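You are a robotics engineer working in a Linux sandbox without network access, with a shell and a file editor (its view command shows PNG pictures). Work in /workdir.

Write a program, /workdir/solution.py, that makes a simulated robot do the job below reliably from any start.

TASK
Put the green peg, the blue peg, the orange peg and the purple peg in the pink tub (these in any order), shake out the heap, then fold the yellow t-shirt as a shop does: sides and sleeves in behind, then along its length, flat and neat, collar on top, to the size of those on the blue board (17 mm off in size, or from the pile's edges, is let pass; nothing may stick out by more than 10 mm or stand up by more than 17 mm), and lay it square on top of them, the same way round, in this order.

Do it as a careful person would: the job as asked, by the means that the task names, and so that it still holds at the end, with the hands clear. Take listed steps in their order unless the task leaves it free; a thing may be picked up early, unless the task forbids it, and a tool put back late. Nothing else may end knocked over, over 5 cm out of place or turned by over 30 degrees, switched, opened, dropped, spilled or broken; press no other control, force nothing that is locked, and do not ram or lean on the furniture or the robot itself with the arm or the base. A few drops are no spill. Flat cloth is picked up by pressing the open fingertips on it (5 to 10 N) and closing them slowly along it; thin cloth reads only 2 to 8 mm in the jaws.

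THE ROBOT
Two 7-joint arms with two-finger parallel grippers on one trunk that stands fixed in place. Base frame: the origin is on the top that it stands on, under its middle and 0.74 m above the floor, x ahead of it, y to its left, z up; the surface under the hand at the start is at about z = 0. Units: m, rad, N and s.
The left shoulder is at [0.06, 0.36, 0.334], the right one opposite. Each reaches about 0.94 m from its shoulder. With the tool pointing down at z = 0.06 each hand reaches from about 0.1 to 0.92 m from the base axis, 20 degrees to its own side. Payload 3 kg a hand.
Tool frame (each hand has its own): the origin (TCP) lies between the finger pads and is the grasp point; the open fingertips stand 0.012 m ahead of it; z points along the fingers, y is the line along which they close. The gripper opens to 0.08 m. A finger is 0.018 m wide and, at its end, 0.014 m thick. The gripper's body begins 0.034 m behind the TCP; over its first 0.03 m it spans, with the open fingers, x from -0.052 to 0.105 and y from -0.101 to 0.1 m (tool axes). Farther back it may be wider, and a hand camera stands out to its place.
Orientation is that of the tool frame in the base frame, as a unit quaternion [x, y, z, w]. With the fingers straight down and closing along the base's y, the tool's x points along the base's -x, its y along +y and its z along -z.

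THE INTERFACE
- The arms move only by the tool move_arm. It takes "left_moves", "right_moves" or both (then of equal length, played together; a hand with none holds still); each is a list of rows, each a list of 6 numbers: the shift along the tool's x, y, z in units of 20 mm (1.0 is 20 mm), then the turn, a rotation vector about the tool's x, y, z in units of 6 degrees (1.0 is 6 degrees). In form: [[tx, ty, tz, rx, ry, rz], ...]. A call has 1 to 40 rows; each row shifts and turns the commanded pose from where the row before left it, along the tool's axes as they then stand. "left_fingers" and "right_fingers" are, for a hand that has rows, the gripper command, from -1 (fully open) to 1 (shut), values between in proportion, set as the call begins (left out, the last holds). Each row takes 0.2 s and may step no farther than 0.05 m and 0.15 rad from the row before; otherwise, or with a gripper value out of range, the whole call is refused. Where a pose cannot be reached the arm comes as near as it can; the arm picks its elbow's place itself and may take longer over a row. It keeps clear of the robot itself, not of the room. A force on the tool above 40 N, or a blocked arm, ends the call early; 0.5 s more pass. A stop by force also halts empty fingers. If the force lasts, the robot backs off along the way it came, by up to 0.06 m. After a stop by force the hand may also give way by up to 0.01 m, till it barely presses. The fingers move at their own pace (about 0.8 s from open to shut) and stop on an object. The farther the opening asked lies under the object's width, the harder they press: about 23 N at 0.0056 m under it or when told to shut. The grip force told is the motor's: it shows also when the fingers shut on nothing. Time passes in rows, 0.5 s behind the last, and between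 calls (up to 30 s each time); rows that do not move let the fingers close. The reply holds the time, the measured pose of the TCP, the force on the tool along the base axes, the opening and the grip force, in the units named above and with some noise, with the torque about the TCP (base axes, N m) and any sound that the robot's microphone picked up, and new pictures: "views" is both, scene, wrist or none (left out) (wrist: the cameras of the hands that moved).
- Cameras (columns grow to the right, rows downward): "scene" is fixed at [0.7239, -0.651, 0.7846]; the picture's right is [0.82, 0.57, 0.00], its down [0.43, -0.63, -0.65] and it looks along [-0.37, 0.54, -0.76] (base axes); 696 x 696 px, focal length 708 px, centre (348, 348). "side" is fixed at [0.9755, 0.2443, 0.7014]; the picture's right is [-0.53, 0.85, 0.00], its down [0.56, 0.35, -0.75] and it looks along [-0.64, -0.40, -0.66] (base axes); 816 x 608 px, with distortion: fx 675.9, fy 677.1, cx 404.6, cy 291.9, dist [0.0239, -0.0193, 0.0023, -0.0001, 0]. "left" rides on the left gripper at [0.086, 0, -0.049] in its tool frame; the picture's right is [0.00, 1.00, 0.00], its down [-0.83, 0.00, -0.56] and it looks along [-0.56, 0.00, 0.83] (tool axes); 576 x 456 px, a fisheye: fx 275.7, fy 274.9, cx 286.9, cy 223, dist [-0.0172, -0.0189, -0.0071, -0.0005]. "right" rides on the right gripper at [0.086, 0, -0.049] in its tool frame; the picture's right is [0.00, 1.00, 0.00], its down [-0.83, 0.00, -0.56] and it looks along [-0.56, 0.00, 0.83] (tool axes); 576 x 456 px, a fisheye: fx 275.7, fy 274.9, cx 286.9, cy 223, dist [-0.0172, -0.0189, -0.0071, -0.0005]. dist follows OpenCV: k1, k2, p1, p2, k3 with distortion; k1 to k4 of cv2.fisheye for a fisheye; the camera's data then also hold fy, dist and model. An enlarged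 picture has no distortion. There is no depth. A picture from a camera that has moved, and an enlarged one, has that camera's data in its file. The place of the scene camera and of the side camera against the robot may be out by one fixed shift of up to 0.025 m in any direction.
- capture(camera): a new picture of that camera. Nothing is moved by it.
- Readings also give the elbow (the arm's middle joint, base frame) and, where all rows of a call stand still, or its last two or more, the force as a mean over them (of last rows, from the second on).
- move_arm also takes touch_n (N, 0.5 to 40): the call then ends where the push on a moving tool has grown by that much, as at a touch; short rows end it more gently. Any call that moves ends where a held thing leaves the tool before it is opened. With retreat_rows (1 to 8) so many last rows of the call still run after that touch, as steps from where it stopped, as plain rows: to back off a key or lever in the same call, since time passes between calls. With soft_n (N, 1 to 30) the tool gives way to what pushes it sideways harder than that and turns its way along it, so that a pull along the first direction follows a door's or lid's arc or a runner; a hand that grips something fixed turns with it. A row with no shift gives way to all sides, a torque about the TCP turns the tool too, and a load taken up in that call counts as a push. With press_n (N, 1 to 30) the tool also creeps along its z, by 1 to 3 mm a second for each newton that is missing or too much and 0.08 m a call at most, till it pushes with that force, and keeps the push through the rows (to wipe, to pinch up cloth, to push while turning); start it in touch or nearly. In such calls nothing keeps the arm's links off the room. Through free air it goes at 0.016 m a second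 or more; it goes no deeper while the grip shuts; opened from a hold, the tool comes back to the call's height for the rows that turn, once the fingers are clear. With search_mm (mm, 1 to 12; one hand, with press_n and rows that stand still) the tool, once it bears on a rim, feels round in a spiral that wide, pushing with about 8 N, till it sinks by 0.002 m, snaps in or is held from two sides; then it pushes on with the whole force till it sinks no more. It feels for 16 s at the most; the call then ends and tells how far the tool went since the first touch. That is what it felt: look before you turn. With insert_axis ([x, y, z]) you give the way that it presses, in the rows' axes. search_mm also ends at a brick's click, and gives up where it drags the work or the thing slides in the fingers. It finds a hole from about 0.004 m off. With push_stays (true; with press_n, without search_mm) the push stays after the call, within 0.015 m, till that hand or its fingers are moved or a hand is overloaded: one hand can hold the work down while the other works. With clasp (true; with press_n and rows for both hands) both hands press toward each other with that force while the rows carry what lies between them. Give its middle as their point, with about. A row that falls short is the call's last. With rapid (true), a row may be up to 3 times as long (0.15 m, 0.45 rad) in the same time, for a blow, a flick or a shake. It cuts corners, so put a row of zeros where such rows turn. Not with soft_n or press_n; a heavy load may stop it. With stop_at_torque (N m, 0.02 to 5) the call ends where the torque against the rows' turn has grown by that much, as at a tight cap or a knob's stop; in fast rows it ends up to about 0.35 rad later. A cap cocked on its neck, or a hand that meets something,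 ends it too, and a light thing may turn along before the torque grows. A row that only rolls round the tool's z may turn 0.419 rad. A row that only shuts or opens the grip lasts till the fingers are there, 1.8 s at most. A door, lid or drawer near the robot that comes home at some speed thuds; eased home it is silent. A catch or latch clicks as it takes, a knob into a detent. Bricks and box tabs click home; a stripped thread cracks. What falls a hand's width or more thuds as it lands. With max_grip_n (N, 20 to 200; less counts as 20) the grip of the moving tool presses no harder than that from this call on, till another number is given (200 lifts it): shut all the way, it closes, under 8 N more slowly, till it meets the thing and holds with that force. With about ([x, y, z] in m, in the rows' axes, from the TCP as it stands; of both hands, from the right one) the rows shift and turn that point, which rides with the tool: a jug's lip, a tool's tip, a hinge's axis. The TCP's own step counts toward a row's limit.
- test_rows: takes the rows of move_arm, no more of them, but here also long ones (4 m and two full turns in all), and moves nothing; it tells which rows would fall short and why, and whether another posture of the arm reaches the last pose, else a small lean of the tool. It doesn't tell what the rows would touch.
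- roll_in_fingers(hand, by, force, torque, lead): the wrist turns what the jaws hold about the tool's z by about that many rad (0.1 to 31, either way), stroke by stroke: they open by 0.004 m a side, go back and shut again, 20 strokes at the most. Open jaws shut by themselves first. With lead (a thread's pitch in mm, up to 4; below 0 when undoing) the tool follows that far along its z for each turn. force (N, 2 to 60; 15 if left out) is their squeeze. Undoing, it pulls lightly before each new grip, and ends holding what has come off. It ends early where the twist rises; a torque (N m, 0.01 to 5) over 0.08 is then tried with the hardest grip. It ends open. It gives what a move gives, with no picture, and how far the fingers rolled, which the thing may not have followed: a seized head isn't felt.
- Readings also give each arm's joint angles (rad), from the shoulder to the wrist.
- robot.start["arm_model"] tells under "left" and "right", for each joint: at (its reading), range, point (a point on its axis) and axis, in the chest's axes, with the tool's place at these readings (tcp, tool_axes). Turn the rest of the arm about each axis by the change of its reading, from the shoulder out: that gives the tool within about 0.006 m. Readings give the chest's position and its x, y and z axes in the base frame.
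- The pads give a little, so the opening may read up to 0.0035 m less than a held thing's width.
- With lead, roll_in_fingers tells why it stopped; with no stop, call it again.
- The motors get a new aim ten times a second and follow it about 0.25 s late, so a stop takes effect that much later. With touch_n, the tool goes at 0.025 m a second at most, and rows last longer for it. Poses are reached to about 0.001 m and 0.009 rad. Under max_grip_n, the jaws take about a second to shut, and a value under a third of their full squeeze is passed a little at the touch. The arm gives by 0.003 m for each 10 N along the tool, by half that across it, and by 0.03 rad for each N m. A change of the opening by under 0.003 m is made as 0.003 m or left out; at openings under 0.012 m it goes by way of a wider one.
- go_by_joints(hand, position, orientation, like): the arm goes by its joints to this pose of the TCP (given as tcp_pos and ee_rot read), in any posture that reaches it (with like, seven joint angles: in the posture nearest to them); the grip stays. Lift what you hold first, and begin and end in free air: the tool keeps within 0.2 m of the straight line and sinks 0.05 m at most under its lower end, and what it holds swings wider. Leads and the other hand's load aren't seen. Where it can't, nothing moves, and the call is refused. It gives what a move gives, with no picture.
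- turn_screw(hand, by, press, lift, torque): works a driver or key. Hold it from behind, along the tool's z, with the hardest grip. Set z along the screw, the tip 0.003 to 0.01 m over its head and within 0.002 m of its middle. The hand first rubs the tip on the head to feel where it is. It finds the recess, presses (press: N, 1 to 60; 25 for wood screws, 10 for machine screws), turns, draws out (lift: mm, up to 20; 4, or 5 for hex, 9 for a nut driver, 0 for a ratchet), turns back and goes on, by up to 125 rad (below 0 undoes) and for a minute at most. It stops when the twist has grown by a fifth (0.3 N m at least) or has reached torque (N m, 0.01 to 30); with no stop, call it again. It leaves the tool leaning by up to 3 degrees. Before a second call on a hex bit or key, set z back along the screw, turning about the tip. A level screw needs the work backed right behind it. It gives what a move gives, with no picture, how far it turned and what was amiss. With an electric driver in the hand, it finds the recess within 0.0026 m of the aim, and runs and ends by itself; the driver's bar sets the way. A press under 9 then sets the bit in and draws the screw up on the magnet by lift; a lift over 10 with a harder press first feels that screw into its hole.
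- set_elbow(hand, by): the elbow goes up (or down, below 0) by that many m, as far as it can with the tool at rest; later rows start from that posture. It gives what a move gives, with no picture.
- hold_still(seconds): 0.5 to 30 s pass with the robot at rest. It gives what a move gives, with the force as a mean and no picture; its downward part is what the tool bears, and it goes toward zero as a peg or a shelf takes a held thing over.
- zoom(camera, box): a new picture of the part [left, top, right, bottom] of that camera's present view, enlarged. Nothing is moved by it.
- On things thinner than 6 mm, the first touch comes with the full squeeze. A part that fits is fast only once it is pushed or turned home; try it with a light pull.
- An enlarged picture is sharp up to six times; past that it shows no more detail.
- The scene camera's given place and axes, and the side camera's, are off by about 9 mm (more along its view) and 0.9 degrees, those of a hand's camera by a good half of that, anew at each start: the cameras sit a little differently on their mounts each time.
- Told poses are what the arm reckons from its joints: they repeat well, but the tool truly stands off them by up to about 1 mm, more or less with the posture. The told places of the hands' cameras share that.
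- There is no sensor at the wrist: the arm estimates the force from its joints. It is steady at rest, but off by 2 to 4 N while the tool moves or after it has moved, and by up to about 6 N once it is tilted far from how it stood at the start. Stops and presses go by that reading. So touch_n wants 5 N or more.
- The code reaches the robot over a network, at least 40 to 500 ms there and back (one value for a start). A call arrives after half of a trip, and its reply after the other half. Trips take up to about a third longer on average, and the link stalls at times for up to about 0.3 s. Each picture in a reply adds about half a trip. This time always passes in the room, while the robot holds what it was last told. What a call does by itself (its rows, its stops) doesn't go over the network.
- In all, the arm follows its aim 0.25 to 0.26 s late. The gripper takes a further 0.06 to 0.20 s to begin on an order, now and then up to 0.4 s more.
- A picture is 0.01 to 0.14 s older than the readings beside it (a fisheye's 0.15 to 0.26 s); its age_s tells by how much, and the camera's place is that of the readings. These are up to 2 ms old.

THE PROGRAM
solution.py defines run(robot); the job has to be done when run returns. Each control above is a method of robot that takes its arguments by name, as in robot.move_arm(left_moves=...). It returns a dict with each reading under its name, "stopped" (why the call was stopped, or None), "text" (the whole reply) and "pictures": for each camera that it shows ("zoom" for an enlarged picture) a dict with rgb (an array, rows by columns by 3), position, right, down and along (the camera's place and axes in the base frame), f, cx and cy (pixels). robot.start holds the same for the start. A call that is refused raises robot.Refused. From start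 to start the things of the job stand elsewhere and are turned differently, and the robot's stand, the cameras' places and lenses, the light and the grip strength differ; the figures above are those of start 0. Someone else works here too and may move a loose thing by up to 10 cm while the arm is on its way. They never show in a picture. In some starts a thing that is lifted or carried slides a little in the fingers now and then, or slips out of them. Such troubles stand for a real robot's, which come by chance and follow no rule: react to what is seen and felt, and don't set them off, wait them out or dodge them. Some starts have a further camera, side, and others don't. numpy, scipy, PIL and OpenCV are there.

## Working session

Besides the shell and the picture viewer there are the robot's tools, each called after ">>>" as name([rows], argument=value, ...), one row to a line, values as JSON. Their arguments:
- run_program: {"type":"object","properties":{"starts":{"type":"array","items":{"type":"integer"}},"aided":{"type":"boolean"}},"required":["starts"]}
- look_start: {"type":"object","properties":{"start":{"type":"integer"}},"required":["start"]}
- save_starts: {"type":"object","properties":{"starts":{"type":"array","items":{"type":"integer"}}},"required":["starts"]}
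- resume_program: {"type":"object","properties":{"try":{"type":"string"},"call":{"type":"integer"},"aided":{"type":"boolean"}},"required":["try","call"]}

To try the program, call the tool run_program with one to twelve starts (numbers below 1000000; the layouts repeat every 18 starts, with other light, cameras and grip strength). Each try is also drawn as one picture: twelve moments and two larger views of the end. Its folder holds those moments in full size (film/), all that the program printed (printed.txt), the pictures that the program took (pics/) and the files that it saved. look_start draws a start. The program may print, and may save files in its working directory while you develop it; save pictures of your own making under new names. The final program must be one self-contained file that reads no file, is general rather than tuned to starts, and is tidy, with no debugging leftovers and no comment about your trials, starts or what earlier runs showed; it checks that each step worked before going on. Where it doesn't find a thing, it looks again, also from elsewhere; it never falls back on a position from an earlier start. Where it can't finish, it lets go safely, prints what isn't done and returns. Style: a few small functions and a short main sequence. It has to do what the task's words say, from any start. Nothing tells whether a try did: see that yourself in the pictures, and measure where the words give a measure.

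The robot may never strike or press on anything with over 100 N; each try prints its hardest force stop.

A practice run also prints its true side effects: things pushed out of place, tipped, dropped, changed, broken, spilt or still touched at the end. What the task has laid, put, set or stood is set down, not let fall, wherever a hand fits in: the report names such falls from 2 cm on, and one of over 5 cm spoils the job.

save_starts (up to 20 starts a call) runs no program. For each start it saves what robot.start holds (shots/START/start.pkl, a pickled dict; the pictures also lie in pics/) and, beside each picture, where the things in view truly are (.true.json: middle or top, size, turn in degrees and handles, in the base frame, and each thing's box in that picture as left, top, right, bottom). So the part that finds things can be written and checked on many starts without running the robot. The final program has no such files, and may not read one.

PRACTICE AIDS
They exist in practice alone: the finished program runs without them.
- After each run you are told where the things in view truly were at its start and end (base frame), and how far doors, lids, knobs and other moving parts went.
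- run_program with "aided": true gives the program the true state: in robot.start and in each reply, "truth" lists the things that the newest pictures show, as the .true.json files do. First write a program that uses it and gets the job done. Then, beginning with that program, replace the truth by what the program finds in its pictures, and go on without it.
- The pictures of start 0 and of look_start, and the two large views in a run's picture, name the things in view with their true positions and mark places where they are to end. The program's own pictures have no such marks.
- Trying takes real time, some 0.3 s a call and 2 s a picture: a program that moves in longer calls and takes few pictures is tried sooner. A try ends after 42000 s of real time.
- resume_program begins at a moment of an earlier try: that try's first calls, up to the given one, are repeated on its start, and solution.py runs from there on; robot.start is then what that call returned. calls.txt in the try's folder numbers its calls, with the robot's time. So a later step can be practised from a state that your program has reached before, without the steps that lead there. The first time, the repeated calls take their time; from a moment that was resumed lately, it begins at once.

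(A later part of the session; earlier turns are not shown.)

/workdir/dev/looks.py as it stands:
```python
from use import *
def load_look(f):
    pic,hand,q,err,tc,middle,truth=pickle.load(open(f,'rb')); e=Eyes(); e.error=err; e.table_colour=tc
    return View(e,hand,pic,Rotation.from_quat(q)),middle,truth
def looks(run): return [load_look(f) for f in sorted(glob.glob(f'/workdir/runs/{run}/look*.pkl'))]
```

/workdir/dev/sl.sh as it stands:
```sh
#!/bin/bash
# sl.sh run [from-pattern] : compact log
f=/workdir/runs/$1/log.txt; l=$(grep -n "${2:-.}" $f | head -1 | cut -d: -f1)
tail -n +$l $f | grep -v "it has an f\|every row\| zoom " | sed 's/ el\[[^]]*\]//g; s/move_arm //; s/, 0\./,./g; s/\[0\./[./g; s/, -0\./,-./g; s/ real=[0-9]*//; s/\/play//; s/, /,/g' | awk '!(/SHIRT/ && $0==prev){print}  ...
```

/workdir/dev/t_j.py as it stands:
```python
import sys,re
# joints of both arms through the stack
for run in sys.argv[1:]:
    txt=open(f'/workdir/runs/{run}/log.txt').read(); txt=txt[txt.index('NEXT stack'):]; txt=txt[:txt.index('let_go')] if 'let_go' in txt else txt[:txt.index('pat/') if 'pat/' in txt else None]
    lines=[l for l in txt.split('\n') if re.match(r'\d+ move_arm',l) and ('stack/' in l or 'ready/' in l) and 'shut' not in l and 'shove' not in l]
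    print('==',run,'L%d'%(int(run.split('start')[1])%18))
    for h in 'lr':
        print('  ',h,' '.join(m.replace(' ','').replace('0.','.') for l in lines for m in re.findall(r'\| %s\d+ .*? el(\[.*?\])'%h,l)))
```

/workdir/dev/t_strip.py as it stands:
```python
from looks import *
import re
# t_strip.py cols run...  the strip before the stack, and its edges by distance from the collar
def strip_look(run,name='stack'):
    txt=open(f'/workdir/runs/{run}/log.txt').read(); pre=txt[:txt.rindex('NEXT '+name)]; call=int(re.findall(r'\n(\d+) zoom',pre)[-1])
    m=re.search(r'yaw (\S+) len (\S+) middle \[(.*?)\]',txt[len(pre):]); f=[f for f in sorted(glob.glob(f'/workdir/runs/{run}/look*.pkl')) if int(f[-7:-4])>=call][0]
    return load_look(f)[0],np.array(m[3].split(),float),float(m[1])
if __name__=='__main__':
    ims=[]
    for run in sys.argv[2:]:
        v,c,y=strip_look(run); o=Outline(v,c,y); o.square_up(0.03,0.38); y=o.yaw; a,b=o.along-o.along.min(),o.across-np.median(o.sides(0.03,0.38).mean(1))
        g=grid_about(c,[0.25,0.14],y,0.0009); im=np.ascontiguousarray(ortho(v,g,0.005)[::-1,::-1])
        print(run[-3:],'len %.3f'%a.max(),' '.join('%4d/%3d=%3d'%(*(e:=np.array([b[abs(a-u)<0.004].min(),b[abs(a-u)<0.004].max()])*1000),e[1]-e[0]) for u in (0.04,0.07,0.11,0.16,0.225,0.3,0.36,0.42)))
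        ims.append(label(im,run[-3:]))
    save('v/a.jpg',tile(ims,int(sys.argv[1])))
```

```bash
cd /workdir/dev; export OMP_NUM_THREADS=1
bash sl.sh 036_start397 "NEXT" | cut -c1-420 | head -24; for r in 410 428; do echo == $r; bash sl.sh 036_start$r "NEXT stack" | cut -c1-560 | head -46; done
```

```text
   NEXT pull_out yaw -10.0 len 0.240 middle [ 0.482 -0.52 ] front False Site(hem=array([ 0.446,-.342]),yaw=-10,middle=array([ 0.22934229,-.3037974 ]))
47 ready/go/travel t=132.8  | l22 [.2999,.6602,.3201] [0,0,0] F[.7,-1.3,-1.4] g0.0502 0.1 | r22 [.3862,-.4749,.0991] [160,0,0] F[-0.2,1.8,1.4] g0.0498 0.0
48 test_rows plan_logged/approach/ready/shortfall t=None 
   PLAN #1 lack 0.000 cost 0 cpu 0.0
       right [[.387,-.475,.1,160,0,0],[.387,-.475,.012,160,0,0],[.387,-.475,.06,160,0,0],[.382,-.35,.12,135,0,0],[.389,-.259,.06,110,0,0],[.377,-.225,.024,110,0,0],[.367,-.197,.024,110,0,0],[.367,-.197,.12,110,0,0]]
49 pinch/nip/follow t=134.8  | r6 [.3869,-.4752,.0145] [160,0,0] F[-0.2,1.2,3.2] g0.0498 0.2
50 pinch/nip/shut t=137.5  | r3 [.3871,-.4754,.0146] [160,0,0] F[.0,1.4,4.6] g0.0046 25.9
51 pull_out/lay_down/follow t=140.5  | r12 [.3769,-.2239,.0224] [110,0,0] F[-1.6,.4,1.9] g0.0046 25.4
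52 pull_out/lay_down/follow t=143.2  | r10 [.3671,-.1972,.1197] [110,0,0] F[-0.4,1.1,.7] g0.0403 0.0
53 look/go/travel t=148.1  | l21 [.3,.6599,.3199] [0,0,0] F[1.1,-1.1,-.8] g0.0502 0.0 | r21 [.5695,-.4041,.4217] [-5,22,0] F[.3,1.2,.8] g0.0403 0.2
   NEXT spread yaw -10.0 len 0.286 middle [ 0.444 -0.436] front False Site(hem=array([ 0.446,-.342]),yaw=-10,middle=array([ 0.22934229,-.3037974 ]))
55 look/go/travel t=150.5  | l5 [.3001,.66,.3199] [0,0,0] F[1.5,-.6,-.8] g0.0502 0.0 | r5 [.5694,-.4027,.4223] [-5,22,0] F[-1.1,1.4,1.3] g0.0403 0.0
   NEXT spread yaw -10.0 len 0.286 middle [ 0.444 -0.436] front False Site(hem=array([ 0.446,-.342]),yaw=-10,middle=array([ 0.22934229,-.3037974 ]))
57 look/go/travel t=152.9  | l5 [.3,.6599,.3199] [0,0,0] F[1.5,-.8,-.9] g0.0502 0.0 | r5 [.5698,-.4038,.4223] [-5,22,0] F[-0.5,1.8,.3] g0.0403 0.0
   NEXT spread yaw -10.0 len 0.286 middle [ 0.444 -0.435] front False Site(hem=array([ 0.446,-.342]),yaw=-10,middle=array([ 0.22934229,-.3037974 ]))
59 look/go/travel t=155.4  | l5 [.3001,.66,.3198] [0,0,0] F[.2,-1.2,-1.4] g0.0502 0.0 | r5 [.5695,-.4029,.4222] [-5,22,0] F[.7,1.6,1.6] g0.0403 0.1
   NEXT spread yaw -10.0 len 0.286 middle [ 0.444 -0.435] front False Site(hem=array([ 0.446,-.342]),yaw=-10,middle=array([ 0.22934229,-.3037974 ]))
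61 look/go/travel t=157.9  | l5 [.2999,.6609,.3197] [0,0,0] F[.6,-.3,-.6] g0.0502 0.0 | r5 [.5691,-.4038,.4229] [-5,22,0] F[-0.8,1.7,1.9] g0.0403 0.1
   NEXT spread yaw -10.0 len 0.286 middle [ 0.444 -0.436] front False Site(hem=array([ 0.446,-.342]),yaw=-10,middle=array([ 0.22934229,-.3037974 ]))
63 look/go/travel t=160.4  | l5 [.3006,.6596,.3205] [0,0,0] F[-0.2,.1,-.6] g0.0502 0.1 | r5 [.5694,-.4025,.4225] [-5,22,1] F[.5,2.5,1.3] g0.0403 0.0
   NEXT spread yaw -10.0 len 0.286 middle [ 0.444 -0.435] front False Site(hem=array([ 0.446,-.342]),yaw=-10,middle=array([ 0.22934229,-.3037974 ]))
65 look/go/travel t=162.8  | l5 [.2992,.6601,.3203] [0,0,0] F[.5,1.2,.1] g0.0502 0.0 | r5 [.5694,-.4039,.4222] [-5,22,0] F[.0,2.4,2.8] g0.0403 0.0
   NEXT spread yaw -10.0 len 0.288 middle [ 0.444 -0.435] front False Site(hem=array([ 0.446,-.342]),yaw=-10,middle=array([ 0.22934229,-.3037974 ]))
67 look/go/travel t=165.4  | l5 [.3003,.6599,.3195] [0,0,0] F[1.7,.2,-.7] g0.0502 0.0 | r5 [.5692,-.4031,.4222] [-5,22,0] F[.2,2.3,1.7] g0.0403 0.1
== 410
   NEXT stack yaw 40.0 len 0.454 middle [ 0.368 -0.076] front True Site(hem=array([.536,.081]),yaw=45,middle=array([ 0.38043651,-.07456349]))
96 look/go/travel t=268.2  | l12 [.3004,.6592,.3202] [0,0,0] F[-2.5,.0,1.6] g0.0157 0.0 | r12 [.2384,.2488,.3437] [48,22,0] F[.1,-.3,.4] g0.0159 0.1
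   PILE [.1771 0.1806] [.228 0.188] 42.4 TRUE None
98 ready/go/travel t=276.4  | l22 [.3419,-.051,.0986] [-48,44,0] F[-0.7,.9,1.2] g0.0545 0.1 | r22 [.5556,-.2873,.1619] [132,-24,0] F[-0.4,.3,-.1] g0.0548 0.1
99 test_rows plan_logged/approach/ready/shortfall t=None 
   PLAN #1 lack 0.000 cost 37 cpu 2.6
       left [[.344,-.051,.1,-48,44,0],[.344,-.051,.012,-48,44,0],[.344,-.051,.022,-48,-21,0],[.344,-.051,.022,-48,-24,0],[.344,-.051,.022,-48,-27,0],[.344,-.051,.06,-48,-22,0],[.344,-.051,.2,-48,7,0],[.335,-.034,.308,-48,10,-14],[.206,.068,.308,-50,10,-19],[.078,.17,.307,-53,10,-12],[.078,.17,.267,-59,17,-4],[.113,.197,.217,-74,21,-25],[.149,.222,.167,-61,27,-41],[.183,.247,.117,-52,22,-37],[.215,.27,.083,-52,18,-28],[.246,.294,.083,-52,17,-28],[.246,.294,.172,-51,16,-28]]
       right [[.556,-.286,.16,132,-24,0],[.556,-.286,.16,132,-24,0],[.556,-.286,.16,132,-24,0],[.402,-.116,.1,132,-24,0],[.402,-.116,.012,132,-24,0],[.402,-.116,.06,132,-29,0],[.402,-.116,.2,132,-60,0],[.409,-.123,.303,132,-60,0],[.275,-.026,.303,130,-60,-1],[.141,.072,.303,128,-61,-7],[.141,.072,.263,128,-62,-10],[.176,.099,.213,127,-71,-24],[.212,.129,.164,126,-63,-19],[.245,.157,.115,127,-64,-3],[.276,.183,.081,125,-61,8],[.307,.208,.081,126,-59,11],[.307,.208,.17,127,-56,14]]
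100 stack/nip/follow t=278.3  | l6 [.3441,-.0513,.0182] [-48,44,0] F[-1.8,2.7,14.6] g0.0545 0.1
101 stack/nip/shut t=281.8  | l3 [.3451,-.0517,.0184] [-48,44,0] F[-3.0,2.7,11.6] g0.0057 21.0
102 fold_shirt/stack/follow t=285.4  | l13 [.3413,-.05,.0208] [-48,-27,0] F[-2.5,-.3,6.2] g0.0054 20.7 | r13 [.4021,-.1154,.1015] [133,-24,0] F[-1.1,-.7,.0] g0.0548 0.2
103 stack/nip/follow t=287.3  | r6 [.4022,-.1154,.0189] [132,-24,0] F[-2.5,-1.4,9.5] g0.0548 0.1
104 stack/nip/shut t=290.3  | r3 [.4034,-.1157,.0189] [132,-23,0] F[-1.0,-.4,8.5] g0.0067 24.7
105 fold_shirt/stack/follow t=292.6  | l8 [.3437,-.0512,.1983] [-48,7,0] F[-1.3,.7,.8] g0.0054 20.0 | r8 [.4014,-.1159,.1973] [132,-60,0] F[-2.2,.2,-1.3] g0.0065 24.2
106 test_rows fold_shirt/stack/carry/shortfall t=None 
107 stack/carry/follow t=297.5  | l19 [.0781,.1694,.3075] [-53,10,-12] F[1.2,-2.2,2.5] g0.0054 20.5 | r19 [.1413,.0722,.3046] [127,-61,-7] F[-2.1,2.6,-2.4] g0.0065 23.5
108 stack/lay_down/follow t=301.7  | l17 [.2149,.2699,.0833] [-52,18,-28] F[-1.8,-1.7,.5] g0.0051 20.0 | r17 [.2763,.1834,.0811] [125,-62,8] F[-2.1,1.5,-.2] g0.0065 24.2
109 stack/lay_down/follow t=304.6  | l10 [.2456,.2946,.1715] [-51,16,-27] F[-0.5,.6,.0] g0.0203 0.1 | r10 [.3073,.2075,.17] [126,-56,15] F[-0.1,-.6,-.8] g0.0194 0.1
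110 ready/go/travel t=309.6  | l13 [.2993,.6603,.3194] [0,0,0] F[-1.1,.9,1.7] g0.0799 0.0 | r13 [.2189,.1293,.1494] [132,0,0] F[-0.8,-.3,-.1] g0.0797 0.0
111 test_rows plan_logged/approach/ready/shortfall t=None 
       ['right hand would fall short: row 36 (row 36: the arm would meet the other arm; short by 0.005 m and 0.0 rad; no clear posture reaches the last pose from here; it does with the tool turned by [.175,-.192,-.035] rad about the base axes)']
112 ready/go/travel t=311.3  | l5 [.301,.6596,.3202] [0,0,0] F[-1.2,1.1,2.0] g0.0799 0.1 | r5 [.2173,.1283,.1494] [132,0,0] F[1.1,-.1,-.3] g0.0797 0.1
113 test_rows plan_logged/approach/ready/shortfall t=None 
       ['right hand would fall short: row 32,36 (row 32: the arm would meet the other arm; short by 0.003 m and 0.0 rad; no clear posture reaches the last pose from here; it does with the tool turned by [.175,-.192,-.017] rad about the base axes)']
114 ready/go/travel t=313.0  | l5 [.2998,.6602,.3197] [0,0,0] F[-3.0,.0,2.2] g0.0799 0.1 | r5 [.2176,.1285,.1505] [133,0,0] F[1.1,.1,-.6] g0.0797 0.1
115 test_rows plan_logged/approach/ready/shortfall t=None 
   PLAN #3 lack 0.000 cost 25 cpu 0.0
       right [[.218,.129,.15,132,0,0],[.218,.129,.112,132,0,0],[.218,.129,.07,132,0,0],[.218,.129,.07,132,0,0],[.218,.129,.112,132,0,0],[.188,.161,.112,132,0,0],[.188,.161,.07,132,0,0],[.188,.161,.07,132,0,0],[.188,.161,.112,132,0,0],[.159,.193,.112,132,0,0],[.159,.193,.07,132,0,0],[.159,.193,.07,132,0,0],[.159,.193,.112,133,-5,0],[.129,.226,.112,133,-11,-1],[.129,.226,.07,133,-16,0],[.129,.226,.07,133,-16,0],[.129,.226,.112,133,-13,0],[.255,.162,.112,132,-2,0],[.255,.162,.07,132,0,0],[.255,.162,.07,132,0,0],[.255,.162,.112,132,0,0],[.225,.195,.112,132,0
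116 pat/follow t=321.6  | r40 [.2248,.1945,.1119] [132,0,0] F[.1,.1,.0] g0.0797 0.1
117 pat/follow t=326.4  | r21 [.1665,.26,.1526] [132,-14,-1] F[-0.7,-.5,-.1] g0.0797 0.0
118 look/go/travel t=328.9  | l19 [.2999,.6602,.3198] [0,0,0] F[-0.9,1.1,1.7] g0.0799 0.0 | r19 [.1844,.2575,.2003] [111,-5,-1] F[-0.8,.4,-.8] g0.0797 0.0
       ['right hand out of reach,approached as far as the arm can: row 6 (row 6: the arm would meet the other arm; short by 0.012 m and 0.087 rad)']
119 look/go/travel t=329.8  | l14 [.2998,.6603,.3198] [0,0,0] F[-1.0,1.1,1.8] g0.0799 0.0 | r14 [.1843,.2575,.2014] [111,-5,-1] F[-0.5,.3,-.8] g0.0797 0.1
       ['right hand out of reach,approached as far as the arm can: row 1 (row 1: the arm would meet the other arm; short by 0.012 m and 0.087 rad)']
120 look/go/travel t=330.7  | l14 [.2998,.6603,.3198] [0,0,0] F[-0.9,1.3,1.7] g0.0799 0.0 | r14 [.1843,.2575,.2014] [111,-5,-1] F[-0.5,.2,-.8] g0.0797 0.1
       ['right hand out of reach,approached as far as the arm can: row 1 (row 1: the arm would meet the other arm; short by 0.012 m and 0.105 rad)']
121 look/go/travel t=331.6  | l14 [.2996,.6604,.3196] [0,0,0] F[-1.9,1.6,1.1] g0.0799 0.0 | r14 [.1843,.2575,.2014] [111,-5,-1] F[-0.6,.3,-.8] g0.0797 0.1
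       ['right hand out of reach,approached as far as the arm can: row 1 (row 1: the arm would meet the other arm; short by 0.012 m and 0.105 rad)']
122 look/go/travel t=332.4  | l14 [.2998,.6602,.3197] [0,0,0] F[-1.7,1.2,1.4] g0.0799 0.0 | r14 [.1843,.2575,.2014] [111,-5,-1] F[-0.5,.2,-.7] g0.0797 0.0
       ['right hand out of reach,approached as far as the arm can: row 1 (row 1: the arm would meet the other arm; short by 0.012 m and 0.105 rad)']
123 look/go/travel t=333.3  | l14 [.2998,.6602,.3197] [0,0,0] F[-1.7,1.3,1.2] g0.0799 0.1 | r14 [.1843,.2575,.2014] [111,-5,-1] F[-0.6,.2,-.8] g0.0797 0.1
       ['right hand out of reach,approached as far as the arm can: row 1 (row 1: the arm would meet the other arm; short by 0.012 m and 0.105 rad)']
124 go_by_joints look_saved/look/go/untwist REFUSED it found no way there; nothing moved
125 go/rise/follow t=334.2  | r2 [.1843,.2575,.2014] [111,-5,-1] F[-0.5,.2,-.9] g0.0797 0.0
       ['right hand out of reach,approached as far as the arm can: row 1 (row 1: the arm would meet the other arm; short by 0.02 m and 0.0 rad)']
126 go/rise/follow t=335.0  | r1 [.1843,.2575,.2014] [111,-5,-1] F[-0.5,.2,-.8] g0.0797 0.1
== 428
   NEXT stack yaw 30.8 len 0.457 middle [ 0.381 -0.084] front True Site(hem=array([.554,.054]),yaw=40,middle=array([ 0.38547022,-.08741327]))
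97 look/go/travel t=274.9  | l12 [.3002,.6609,.3195] [0,0,0] F[-0.5,-.5,-1.6] g0.0157 0.1 | r12 [.2386,.2494,.3416] [48,22,0] F[3.0,.0,.6] g0.016 0.0
       ['stops so far: 1,the hardest at 47 N']
   PILE [.1781 0.183 ] [.228 0.188] 42.5 TRUE None
99 ready/go/travel t=284.5  | l23 [.3591,-.0569,.0988] [-57,45,0] F[-0.5,.5,-.3] g0.0546 0.0 | r23 [.5314,-.3209,.1597] [123,-24,0] F[-0.3,.2,1.6] g0.0549 0.0
       ['stops so far: 1,the hardest at 47 N']
100 test_rows plan_logged/approach/ready/shortfall t=None 
   PLAN #1 lack 0.000 cost 40 cpu 3.8
       left [[.359,-.057,.1,-57,45,0],[.359,-.057,.012,-57,44,0],[.359,-.057,.022,-57,-21,0],[.359,-.057,.022,-57,-25,0],[.359,-.057,.022,-57,-27,0],[.359,-.057,.06,-57,-22,0],[.359,-.057,.2,-57,7,0],[.353,-.039,.308,-57,10,-15],[.216,.066,.308,-55,10,-22],[.079,.172,.307,-53,10,-21],[.079,.172,.267,-60,17,-13],[.114,.199,.217,-73,22,-21],[.15,.225,.167,-60,28,-38],[.184,.25,.117,-52,20,-40],[.216,.272,.083,-48,17,-32],[.247,.297,.083,-48,16,-29],[.247,.297,.172,-48,14,-30]]
       right [[.53,-.322,.16,123,-24,0],[.53,-.322,.16,123,-24,0],[.53,-.322,.16,123,-24,0],[.405,-.129,.1,123,-24,0],[.405,-.129,.012,123,-24,0],[.405,-.129,.06,123,-30,0],[.405,-.129,.2,123,-60,0],[.411,-.138,.303,123,-60,0],[.276,-.031,.303,125,-60,0],[.142,.075,.303,128,-61,-4],[.142,.075,.263,128,-62,-7],[.176,.103,.213,127,-76,-22],[.212,.132,.164,125,-68,-15],[.246,.161,.115,126,-66,3],[.276,.187,.081,122,-57,17],[.307,.212,.081,124,-53,20],[.307,.212,.17,125,-50,20]]
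101 stack/nip/follow t=286.3  | l6 [.3597,-.0586,.0187] [-57,44,0] F[-0.9,1.1,8.2] g0.0546 0.7
       ['stops so far: 1,the hardest at 47 N']
102 stack/nip/shut t=289.5  | l3 [.3607,-.0595,.0189] [-57,43,0] F[-0.3,.9,7.2] g0.0067 26.3
       ['stops so far: 1,the hardest at 47 N']
103 fold_shirt/stack/follow t=293.2  | l13 [.3569,-.056,.0213] [-57,-27,0] F[-1.1,.3,6.6] g0.0067 26.1 | r13 [.405,-.1288,.1011] [123,-24,0] F[.7,.0,.8] g0.0549 0.1
       ['stops so far: 1,the hardest at 47 N']
104 stack/nip/follow t=295.1  | r6 [.4066,-.1291,.0191] [123,-24,0] F[-2.3,1.6,15.1] g0.0549 0.1
       ['stops so far: 1,the hardest at 47 N']
105 stack/nip/shut t=298.3  | r3 [.4074,-.1289,.0193] [123,-23,0] F[-0.2,-.9,13.1] g0.0067 23.5
       ['stops so far: 1,the hardest at 47 N']
106 fold_shirt/stack/follow t=300.8  | l8 [.3585,-.0571,.198] [-57,7,0] F[-1.5,.7,-.9] g0.0067 25.8 | r8 [.4045,-.1296,.1961] [123,-60,0] F[-0.4,.1,-.7] g0.0067 23.1
       ['stops so far: 1,the hardest at 47 N']
107 test_rows fold_shirt/stack/carry/shortfall t=None 
108 stack/carry/follow t=305.9  | l19 [.0778,.1703,.3058] [-52,10,-21] F[3.0,-2.6,1.0] g0.0064 25.4 | r19 [.1414,.0778,.303] [127,-61,-3] F[-2.2,1.7,.6] g0.0067 22.6
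       ['stops so far: 1,the hardest at 47 N']
109 stack/lay_down/follow t=309.7  | l16 [.2149,.2725,.083] [-48,17,-32] F[1.0,1.0,2.0] g0.0064 24.8 | r16 [.2776,.1866,.0805] [123,-57,16] F[-0.3,-1.3,1.5] g0.0067 21.8
       ['stops so far: 1,the hardest at 47 N']
110 stack/lay_down/follow t=312.4  | l10 [.2463,.297,.1723] [-48,14,-30] F[.6,-.5,-.2] g0.0204 0.0 | r10 [.3072,.2109,.1699] [125,-50,21] F[.4,-1.4,.2] g0.0196 0.0
       ['stops so far: 1,the hardest at 47 N']
111 ready/go/travel t=317.6  | l13 [.3015,.6599,.3174] [0,0,0] F[-0.5,-.6,-1.8] g0.0801 0.0 | r13 [.2191,.1318,.1496] [132,0,0] F[.9,.4,1.6] g0.0798 0.1
       ['stops so far: 1,the hardest at 47 N']
112 test_rows plan_logged/approach/ready/shortfall t=None 
       ['right hand would fall short: row 36 (row 36: the arm would meet the other arm; short by 0.02 m and 0.0 rad; no clear posture reaches the last pose from here; it does with the tool turned by [.175,-.192,-.035] rad about the base axes)']
113 ready/go/travel t=319.3  | l5 [.3004,.66,.3198] [0,0,0] F[-0.1,-.1,-1.8] g0.0801 0.1 | r5 [.2192,.1313,.1495] [133,0,0] F[.6,1.0,1.7] g0.0798 0.1
       ['stops so far: 1,the hardest at 47 N']
114 test_rows plan_logged/approach/ready/shortfall t=None 
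       ['right hand would fall short: row 32,36 (row 32: the arm would meet the other arm; short by 0.006 m and 0.0 rad; no clear posture reaches the last pose from here; it does with the tool turned by [.175,-.192,-.017] rad about the base axes)']
115 ready/go/travel t=320.9  | l5 [.3,.66,.321] [0,0,0] F[-0.1,.0,-1.9] g0.0801 0.0 | r5 [.2189,.1304,.1504] [133,0,0] F[-0.1,.3,1.4] g0.0798 0.1
       ['stops so far: 1,the hardest at 47 N']
116 test_rows plan_logged/approach/ready/shortfall t=None 
       ['right hand would fall short: row 13,33 (row 13: the arm would meet the other arm; short by 0.016 m and 0.035 rad; no clear posture reaches the last pose from here; it does with the tool turned by [.175,-.192,-.07] rad about the base axes)']
117 ready/go/travel t=326.9  | l27 [.2994,.6596,.3208] [0,0,0] F[.0,.3,-1.9] g0.0801 0.0 | r27 [.2185,.1304,.1504] [-44,7,-3] F[1.2,-.2,.2] g0.0798 0.0
       ['stops so far: 1,the hardest at 47 N']
118 test_rows plan_logged/approach/ready/shortfall t=None 
   PLAN #6 lack 0.000 cost 118 cpu 0.1
       right [[.219,.131,.15,-43,7,-3],[.219,.131,.112,-43,6,-2],[.219,.131,.07,-43,5,0],[.219,.131,.07,-43,5,0],[.219,.131,.112,-43,6,-2],[.192,.161,.112,-41,8,-2],[.192,.161,.07,-41,7,0],[.192,.161,.07,-41,7,0],[.192,.161,.112,-43,9,-3],[.165,.19,.112,-43,13,-3],[.165,.19,.07,-43,14,0],[.165,.19,.07,-43,14,0],[.165,.19,.112,-45,16,1],[.137,.22,.112,-42,23,4],[.137,.22,.07,-44,36,0],[.137,.22,.07,-44,36,0],[.137,.22,.112,-42,23,4],[.256,.165,.112,-45,6,0],[.256,.165,.07,-44,5,0],[.256,.165,.07,-44,5,0],[.256,.165,.112,-44,6,-1],[.229,.195,.112,-42,7,-1]
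```

```bash
cd /workdir/dev; export OMP_NUM_THREADS=1; python3 t_fin.py 4 036_start{401,415,419,428,396,400,402,403,405,408}; python3 t_j.py 036_start{410,415,428,401,419} | cut -c1-330
```

```text
036_start401 u -0.120 0.110 v [[-88, 100], [-92, 102], [-94, 102], [-92, 96], [-90, 90]]
036_start415 u -0.114 0.122 v [[-94, 82], [-92, 92], [-88, 92], [-82, 86], [-78, 84]]
036_start419 u -0.118 0.110 v [[-90, 102], [-90, 106], [-86, 104], [-84, 92], [-80, 84]]
036_start428 u -0.090 0.130 v [[-52, 74], [-90, 108], [-88, 104], [-86, 102], [-82, 94]]
036_start396 u -0.094 0.116 v [[-62, 106], [-72, 110], [-74, 102], [-80, 94], [-84, 80]]
036_start400 u -0.120 0.106 v [[-98, 96], [-98, 98], [-88, 94], [-82, 92], [-72, 80]]
036_start402 u -0.114 0.122 v [[-104, 104], [-104, 102], [-100, 100], [-92, 90], [-88, 80]]
036_start403 u -0.118 0.120 v [[-104, 80], [-102, 84], [-96, 82], [-92, 82], [-86, 76]]
036_start405 u -0.120 0.108 v [[-92, 88], [-90, 86], [-88, 90], [-90, 86], [-90, 84]]
036_start408 u -0.106 0.124 v [[-100, 78], [-104, 82], [-96, 86], [-84, 84], [-80, 82]]
== 036_start410 L14
   l [.4,.8,.6,1.7,-.3,1.6,.3] [.4,.9,.6,1.7,-.4,1.4,.4] [.4,.6,.4,2.3,-2.3,.2,2.1] [-.1,.2,1.1,2.3,-.3,.9,.3] [.6,-1.4,.5,3.0,.7,1.8,-.2] [-.5,-.2,1.0,3.0,.6,.9,-1.0] [-.5,-.6,.8,3.0,.6,1.3,-1.1] [-1.3,-.5,.3,2.6,.2,1.1,-1.1] [-1.3,-.5,.3,2.6,.2,1.1,-1.1] [-1.3,-.5,.3,2.6,.2,1.1,-1.1]
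   r [-.2,.3,.2,2.2,.3,1.0,-2.5] [.1,.2,.5,2.6,.6,.6,-2.3] [.1,.5,.4,2.5,.6,.4,-2.4] [-.2,.2,.5,2.4,.8,1.3,-2.6] [.3,-.7,.9,2.8,1.8,1.2,-2.2] [.3,.8,.7,2.1,1.1,.7,-2.4] [.3,.6,.7,1.9,.8,.9,-2.0] [.9,.2,.3,2.4,-.1,.6,-1.0] [.9,.2,.3,2.4,-.1,.6,-1.0] [.9,.2,.3,2.3,-.1,.6,-1.0]
== 036_start415 L1
   l [.2,.9,.8,1.7,-.4,1.6,.5] [.6,.9,.3,1.6,-.1,1.4,.2] [1.3,.6,-.4,2.5,-.4,-.4,.6] [.5,.1,.4,2.2,-.1,.9,.2] [.9,-.9,.6,2.8,.1,1.6,.5] [1.3,-.7,-1.7,3.0,-.6,1.0,.1] [.7,-1.0,-1.1,3.0,-.5,1.3,-.1] [.3,-1.0,-1.0,2.5,-.8,1.4,-.2] [.3,-1.0,-1.0,2.5,-.8,1.4,-.2] [.3,-1.0,-1.0,2.5,-.8,1.4,-.2]
   r [-.5,.5,.6,2.0,.1,1.0,-2.3] [-.3,.4,.8,2.4,.3,.6,-2.2] [-.2,.6,.6,2.4,.1,.4,-2.1] [-.7,.5,1.0,2.2,.5,1.2,-2.3] [-.5,-.4,1.4,2.4,1.4,1.6,-2.3] [-1.5,-1.0,2.3,1.7,1.8,1.6,-2.3] [-1.6,-1.1,2.2,1.3,1.5,1.9,-2.1] [-.8,-.8,2.0,2.1,.9,.9,-2.0] [-1.5,-.4,2.7,2.1,.2,.7,-1.6] [-.9,-.7,2.0,2.1,.8,.9,1.2]
== 036_start428 L14
   l [.5,.8,.5,1.6,-.3,1.6,.2] [.5,.9,.5,1.6,-.4,1.5,.2] [1.4,.7,-.6,2.4,-.8,-.6,.8] [.1,.2,.9,2.2,-.2,.9,.1] [.6,-1.4,.3,3.0,.7,1.7,-.2] [-.5,-.2,.9,3.0,.6,.9,-1.0] [-.5,-.6,.7,3.0,.6,1.3,-1.1] [-1.2,-.5,.3,2.6,.2,1.0,-1.0] [-1.2,-.5,.3,2.6,.2,1.1,-1.0] [-1.2,-.5,.3,2.6,.2,1.0,-1.0] [-1.2,-.5,.3,2.6,.2,1.1,-1.0]
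   r [-.1,.2,.1,2.3,.4,.9,-2.5] [.1,.2,.4,2.6,.7,.6,-2.3] [.1,.4,.4,2.5,.8,.3,-2.4] [-.2,.1,.4,2.5,1.0,1.3,-2.6] [.3,-.6,.8,2.7,1.7,1.2,-2.2] [.4,.7,.6,2.0,1.0,.8,-2.2] [.5,.6,.5,1.9,.8,1.0,-1.9] [1.0,.2,.3,2.3,-.1,.6,-1.0] [1.0,.2,.3,2.3,-.1,.6,-1.0] [1.0,.2,.3,2.3,-.1,.6,-1.0] [1.2,.2,.0,2.3,.2,.6,1.8]
== 036_start401 L5
   l [.4,.3,.2,2.5,-.8,1.1,-.4] [.5,.5,.1,2.4,-.9,1.0,-.2] [-.7,.6,.7,2.7,-.6,-.0,-1.0] [-1.7,.4,2.1,2.7,-.6,.9,-.7] [-1.9,.6,1.9,2.2,-.8,1.7,-1.6] [-.9,.9,1.0,1.8,-1.1,1.5,-1.2] [-.8,.9,1.1,1.7,-1.0,1.7,-1.4] [-1.7,.8,1.6,2.6,-1.1,.9,-1.2]
   r [.5,-.1,.1,2.7,1.0,.4,-1.8] [.8,.4,.2,2.2,.8,.2,-1.4] [.7,.7,.3,2.1,.9,.1,-1.6] [-.3,.6,1.2,2.2,1.9,.2,-2.7] [1.0,1.1,.7,.7,2.1,-.5,-2.7] [.9,1.2,.1,1.0,1.1,.6,-1.4] [.8,1.1,.1,1.0,1.1,.7,-1.3] [-.0,-.5,-.5,2.6,-.3,1.1,-.6]
== 036_start419 L5
   l [.6,.2,.0,2.5,-.8,1.0,-.4] [.6,.5,-.0,2.4,-.9,.9,-.3] [-.8,.7,.8,2.7,-.5,.0,-1.3] [-1.8,.4,2.2,2.7,-.6,.8,-.8] [-2.0,.6,1.9,2.3,-.8,1.7,-1.6] [-.8,.9,.9,1.8,-1.0,1.5,-1.3] [-.8,.9,1.0,1.6,-.9,1.7,-1.4] [-1.7,.7,1.6,2.6,-1.0,.9,-1.2]
   r [.9,-.1,-.2,2.8,1.0,.3,-1.7] [1.1,.4,-.1,2.2,1.1,.2,-1.4] [1.0,.7,.0,2.1,1.4,.1,-1.7] [.7,.2,.1,2.3,2.2,.6,-2.6] [1.4,.8,-.1,1.3,1.2,-.0,-1.1] [.8,1.3,.3,.9,1.0,.5,-1.4] [.7,1.2,.2,.9,.9,.7,-1.3] [-.2,-.5,-.4,2.6,-.2,1.0,-.7]
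```

View /workdir/dev/v/a.jpg

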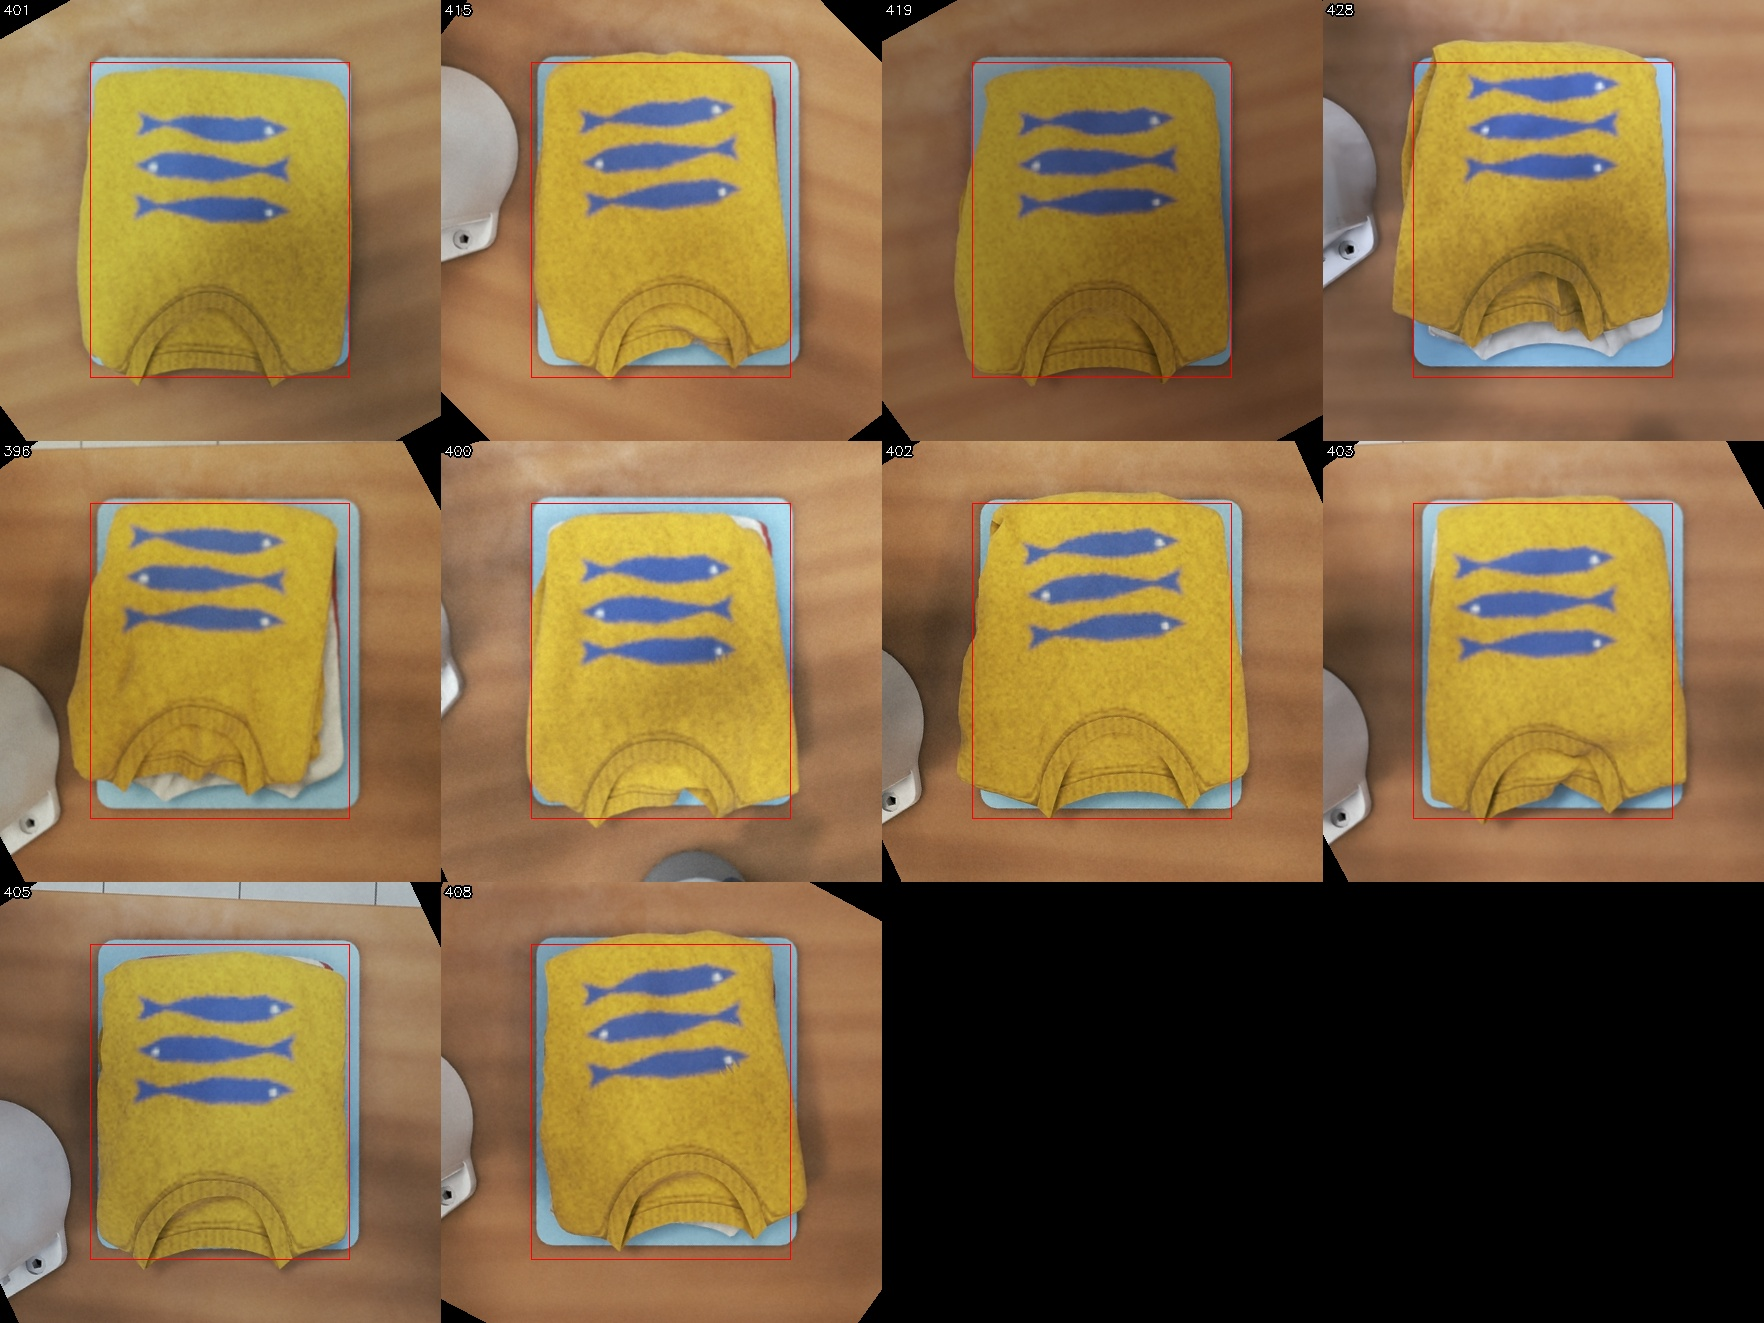

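```bash
cd /workdir/dev; export OMP_NUM_THREADS=1; python3 t_strip.py 6 036_start{401,415,419,428,396,400,402,403,405,408,410}; python3 t_fold.py 036_start{401,415,419,428,396,400,402,403,405,408,410}; grep -h "stopped" ../runs/036_start428/log.txt | head -2 | cut -c1-500; grep -h "NEXT" ../runs/036_start{428,396}/log.txt | cut -c1-170
```

```text
401 len 0.448  -89/ 90=180  -92/ 89=182  -92/ 91=184  -91/ 92=183  -92/ 92=184  -88/ 91=180  -89/ 88=178  -90/ 87=178
415 len 0.449  -93/ 84=177  -88/ 83=172  -85/ 82=168  -82/ 85=168  -84/ 81=166  -81/ 82=164  -81/ 80=162  -86/ 81=168
419 len 0.448  -97/ 84=182  -94/ 87=182  -90/ 87=178  -83/ 86=170  -84/ 85=170  -87/ 84=172  -90/ 87=178  -95/100=196
428 len 0.453  -93/ 81=174  -94/ 82=176  -89/ 82=172  -81/ 82=164  -78/ 86=164  -84/ 85=170  -87/ 85=172  -89/ 82=172
396 len 0.454  -91/ 85=176  -88/ 85=174  -87/ 83=170  -83/ 83=166  -82/ 83=166  -82/ 81=164  -82/ 81=164  -84/ 85=170
400 len 0.447  -93/ 86=180  -94/ 85=180  -87/ 84=172  -85/ 85=170  -82/ 87=170  -85/ 85=170  -84/ 83=168  -90/ 85=176
402 len 0.453  -92/ 81=174  -90/ 81=172  -86/ 83=170  -83/ 84=168  -83/ 82=166  -83/ 82=166  -84/ 83=168  -88/ 83=172
403 len 0.445  -90/ 85=176  -92/ 86=178  -89/ 84=174  -85/ 84=170  -82/ 83=166  -81/ 82=164  -82/ 81=164  -88/ 79=168
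405 len 0.450  -95/ 88=184  -91/ 84=176  -90/ 87=178  -87/ 88=176  -86/ 87=174  -87/ 88=176  -88/ 85=174  -91/ 86=178
408 len 0.448  -92/ 83=176  -86/ 81=168  -84/ 83=168  -80/ 85=166  -80/ 83=164  -83/ 82=166  -83/ 82=166  -85/ 82=168
410 len 0.450  -94/ 82=176  -91/ 83=174  -88/ 83=172  -82/ 83=166  -83/ 85=168  -81/ 84=166  -84/ 82=166  -90/ 84=174
401 hem 324 mid 322  fish 166 -156 collar 181 -169 | hem 240 mid 240  fish  80 -160 collar  80 -182 | hem 178 mid 182  fish  87  -97 collar  88  -94
415 hem 320 mid 322  fish 166 -156 collar 158 -170 | hem 242 mid 236  fish  74 -162 collar  74 -186 | hem 168 mid 166  fish  79  -87 collar  81  -93
419 hem 324 mid 324  fish 166 -158 collar 180 -168 | hem 238 mid 226  fish  63 -165 collar  75 -193 | hem 196 mid 170  fish  77  -93 collar  88  -94
428 hem 318 mid 322  fish 165 -157 collar 152 -170 | hem 238 mid 238  fish  75 -163 collar  75 -183 | hem 172 mid 166  fish  84  -80 collar  81  -97
396 hem 316 mid 326  fish 168 -158 collar 151 -171 | hem 236 mid 232  fish  71 -161 collar  84 -194 | hem 170 mid 164  fish  76  -90 collar  88  -86
400 hem 322 mid 324  fish 163 -161 collar 166 -164 | hem 236 mid 236  fish  73 -163 collar  74 -176 | hem 174 mid 170  fish  80  -90 collar  84  -96
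402 hem 314 mid 322  fish 164 -158 collar 147 -159 | hem 234 mid 232  fish  68 -164 collar  77 -189 | hem 172 mid 166  fish  77  -91 collar  83  -91
403 hem 322 mid 324  fish 165 -159 collar 162 -172 | hem 240 mid 234  fish  72 -162 collar  77 -189 | hem 168 mid 166  fish  74  -92 collar  87  -92
405 hem 318 mid 324  fish 166 -160 collar 131 -173 | hem 244 mid 242  fish  79 -163 collar  77 -179 | hem 176 mid 174  fish  83  -91 collar  83  -95
408 hem 316 mid 320  fish 165 -157 collar 151 -159 | hem 246 mid 244  fish  78 -164 collar  82 -192 | hem 168 mid 164  fish  83  -81 collar  89  -85
410 hem 320 mid 322  fish 165 -157 collar 169 -165 | hem 240 mid 236  fish  74 -162 collar  76 -176 | hem 174 mid 168  fish  81  -89 collar  83  -95
avg hem 319 mid 323  fish 165 -158 collar 159 -167 | hem 239 mid 236  fish  73 -163 collar  77 -185 | hem 174 mid 169  fish  80  -89 collar  85  -93
28 move_arm put_pegs_away/put_peg/play t=72.1 real=119 stopped in row 1 (right hand): the force on the tool changed by as much as was asked; the commanded pose now lies on the row's line, as far along as the tool got | r1 [0.4918, -0.3937, 0.0427] [-11, 0, 0] F[1.1, 0.5, 1.7] g0.0165 41.0 el[0.2, 0.3, -0.2, 2.6, 0.3, 0.2, -0.1]
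       ["stopped in row 1 (right hand): the force on the tool changed by as much as was asked; the commanded pose now lies on the row's line, as far along as the tool got"]
   NEXT pull_out yaw 40.0 len 0.208 middle [ 0.434 -0.619] front False Site(hem=array([0.554, 0.054]), yaw=40, middle=array([ 0.38547022, -0.08741327]))
   NEXT spread yaw 40.0 len 0.216 middle [ 0.399 -0.53 ] front False Site(hem=array([0.554, 0.054]), yaw=40, middle=array([ 0.38547022, -0.08741327]))
   NEXT lay_flat yaw 46.7 len 0.338 middle [ 0.419 -0.058] front True Site(hem=array([0.554, 0.054]), yaw=40, middle=array([ 0.38547022, -0.08741327]))
   NEXT fold_first_side yaw 39.4 len 0.447 middle [ 0.375 -0.089] front True Site(hem=array([0.554, 0.054]), yaw=40, middle=array([ 0.38547022, -0.08741327]))
   NEXT fold_second_side yaw 39.3 len 0.443 middle [ 0.386 -0.101] front True Site(hem=array([0.554, 0.054]), yaw=40, middle=array([ 0.38547022, -0.08741327]))
   NEXT stack yaw 30.8 len 0.457 middle [ 0.381 -0.084] front True Site(hem=array([0.554, 0.054]), yaw=40, middle=array([ 0.38547022, -0.08741327]))
   NEXT pull_out yaw 45.0 len 0.198 middle [ 0.46  -0.523] front False Site(hem=array([0.563, 0.108]), yaw=45, middle=array([ 0.40743651, -0.04756349]))
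   NEXT spread yaw 45.0 len 0.238 middle [ 0.427 -0.438] front False Site(hem=array([0.563, 0.108]), yaw=45, middle=array([ 0.40743651, -0.04756349]))
   NEXT lay_flat yaw 46.6 len 0.338 middle [ 0.44  -0.009] front True Site(hem=array([0.563, 0.108]), yaw=45, middle=array([ 0.40743651, -0.04756349]))
   NEXT fold_first_side yaw 42.5 len 0.454 middle [ 0.399 -0.047] front True Site(hem=array([0.563, 0.108]), yaw=45, middle=array([ 0.40743651, -0.04756349]))
   NEXT fold_second_side yaw 51.4 len 0.453 middle [ 0.407 -0.047] front True Site(hem=array([0.563, 0.108]), yaw=45, middle=array([ 0.40743651, -0.04756349]))
   NEXT stack yaw 47.7 len 0.453 middle [ 0.385 -0.024] front True Site(hem=array([0.563, 0.108]), yaw=45, middle=array([ 0.40743651, -0.04756349]))
```

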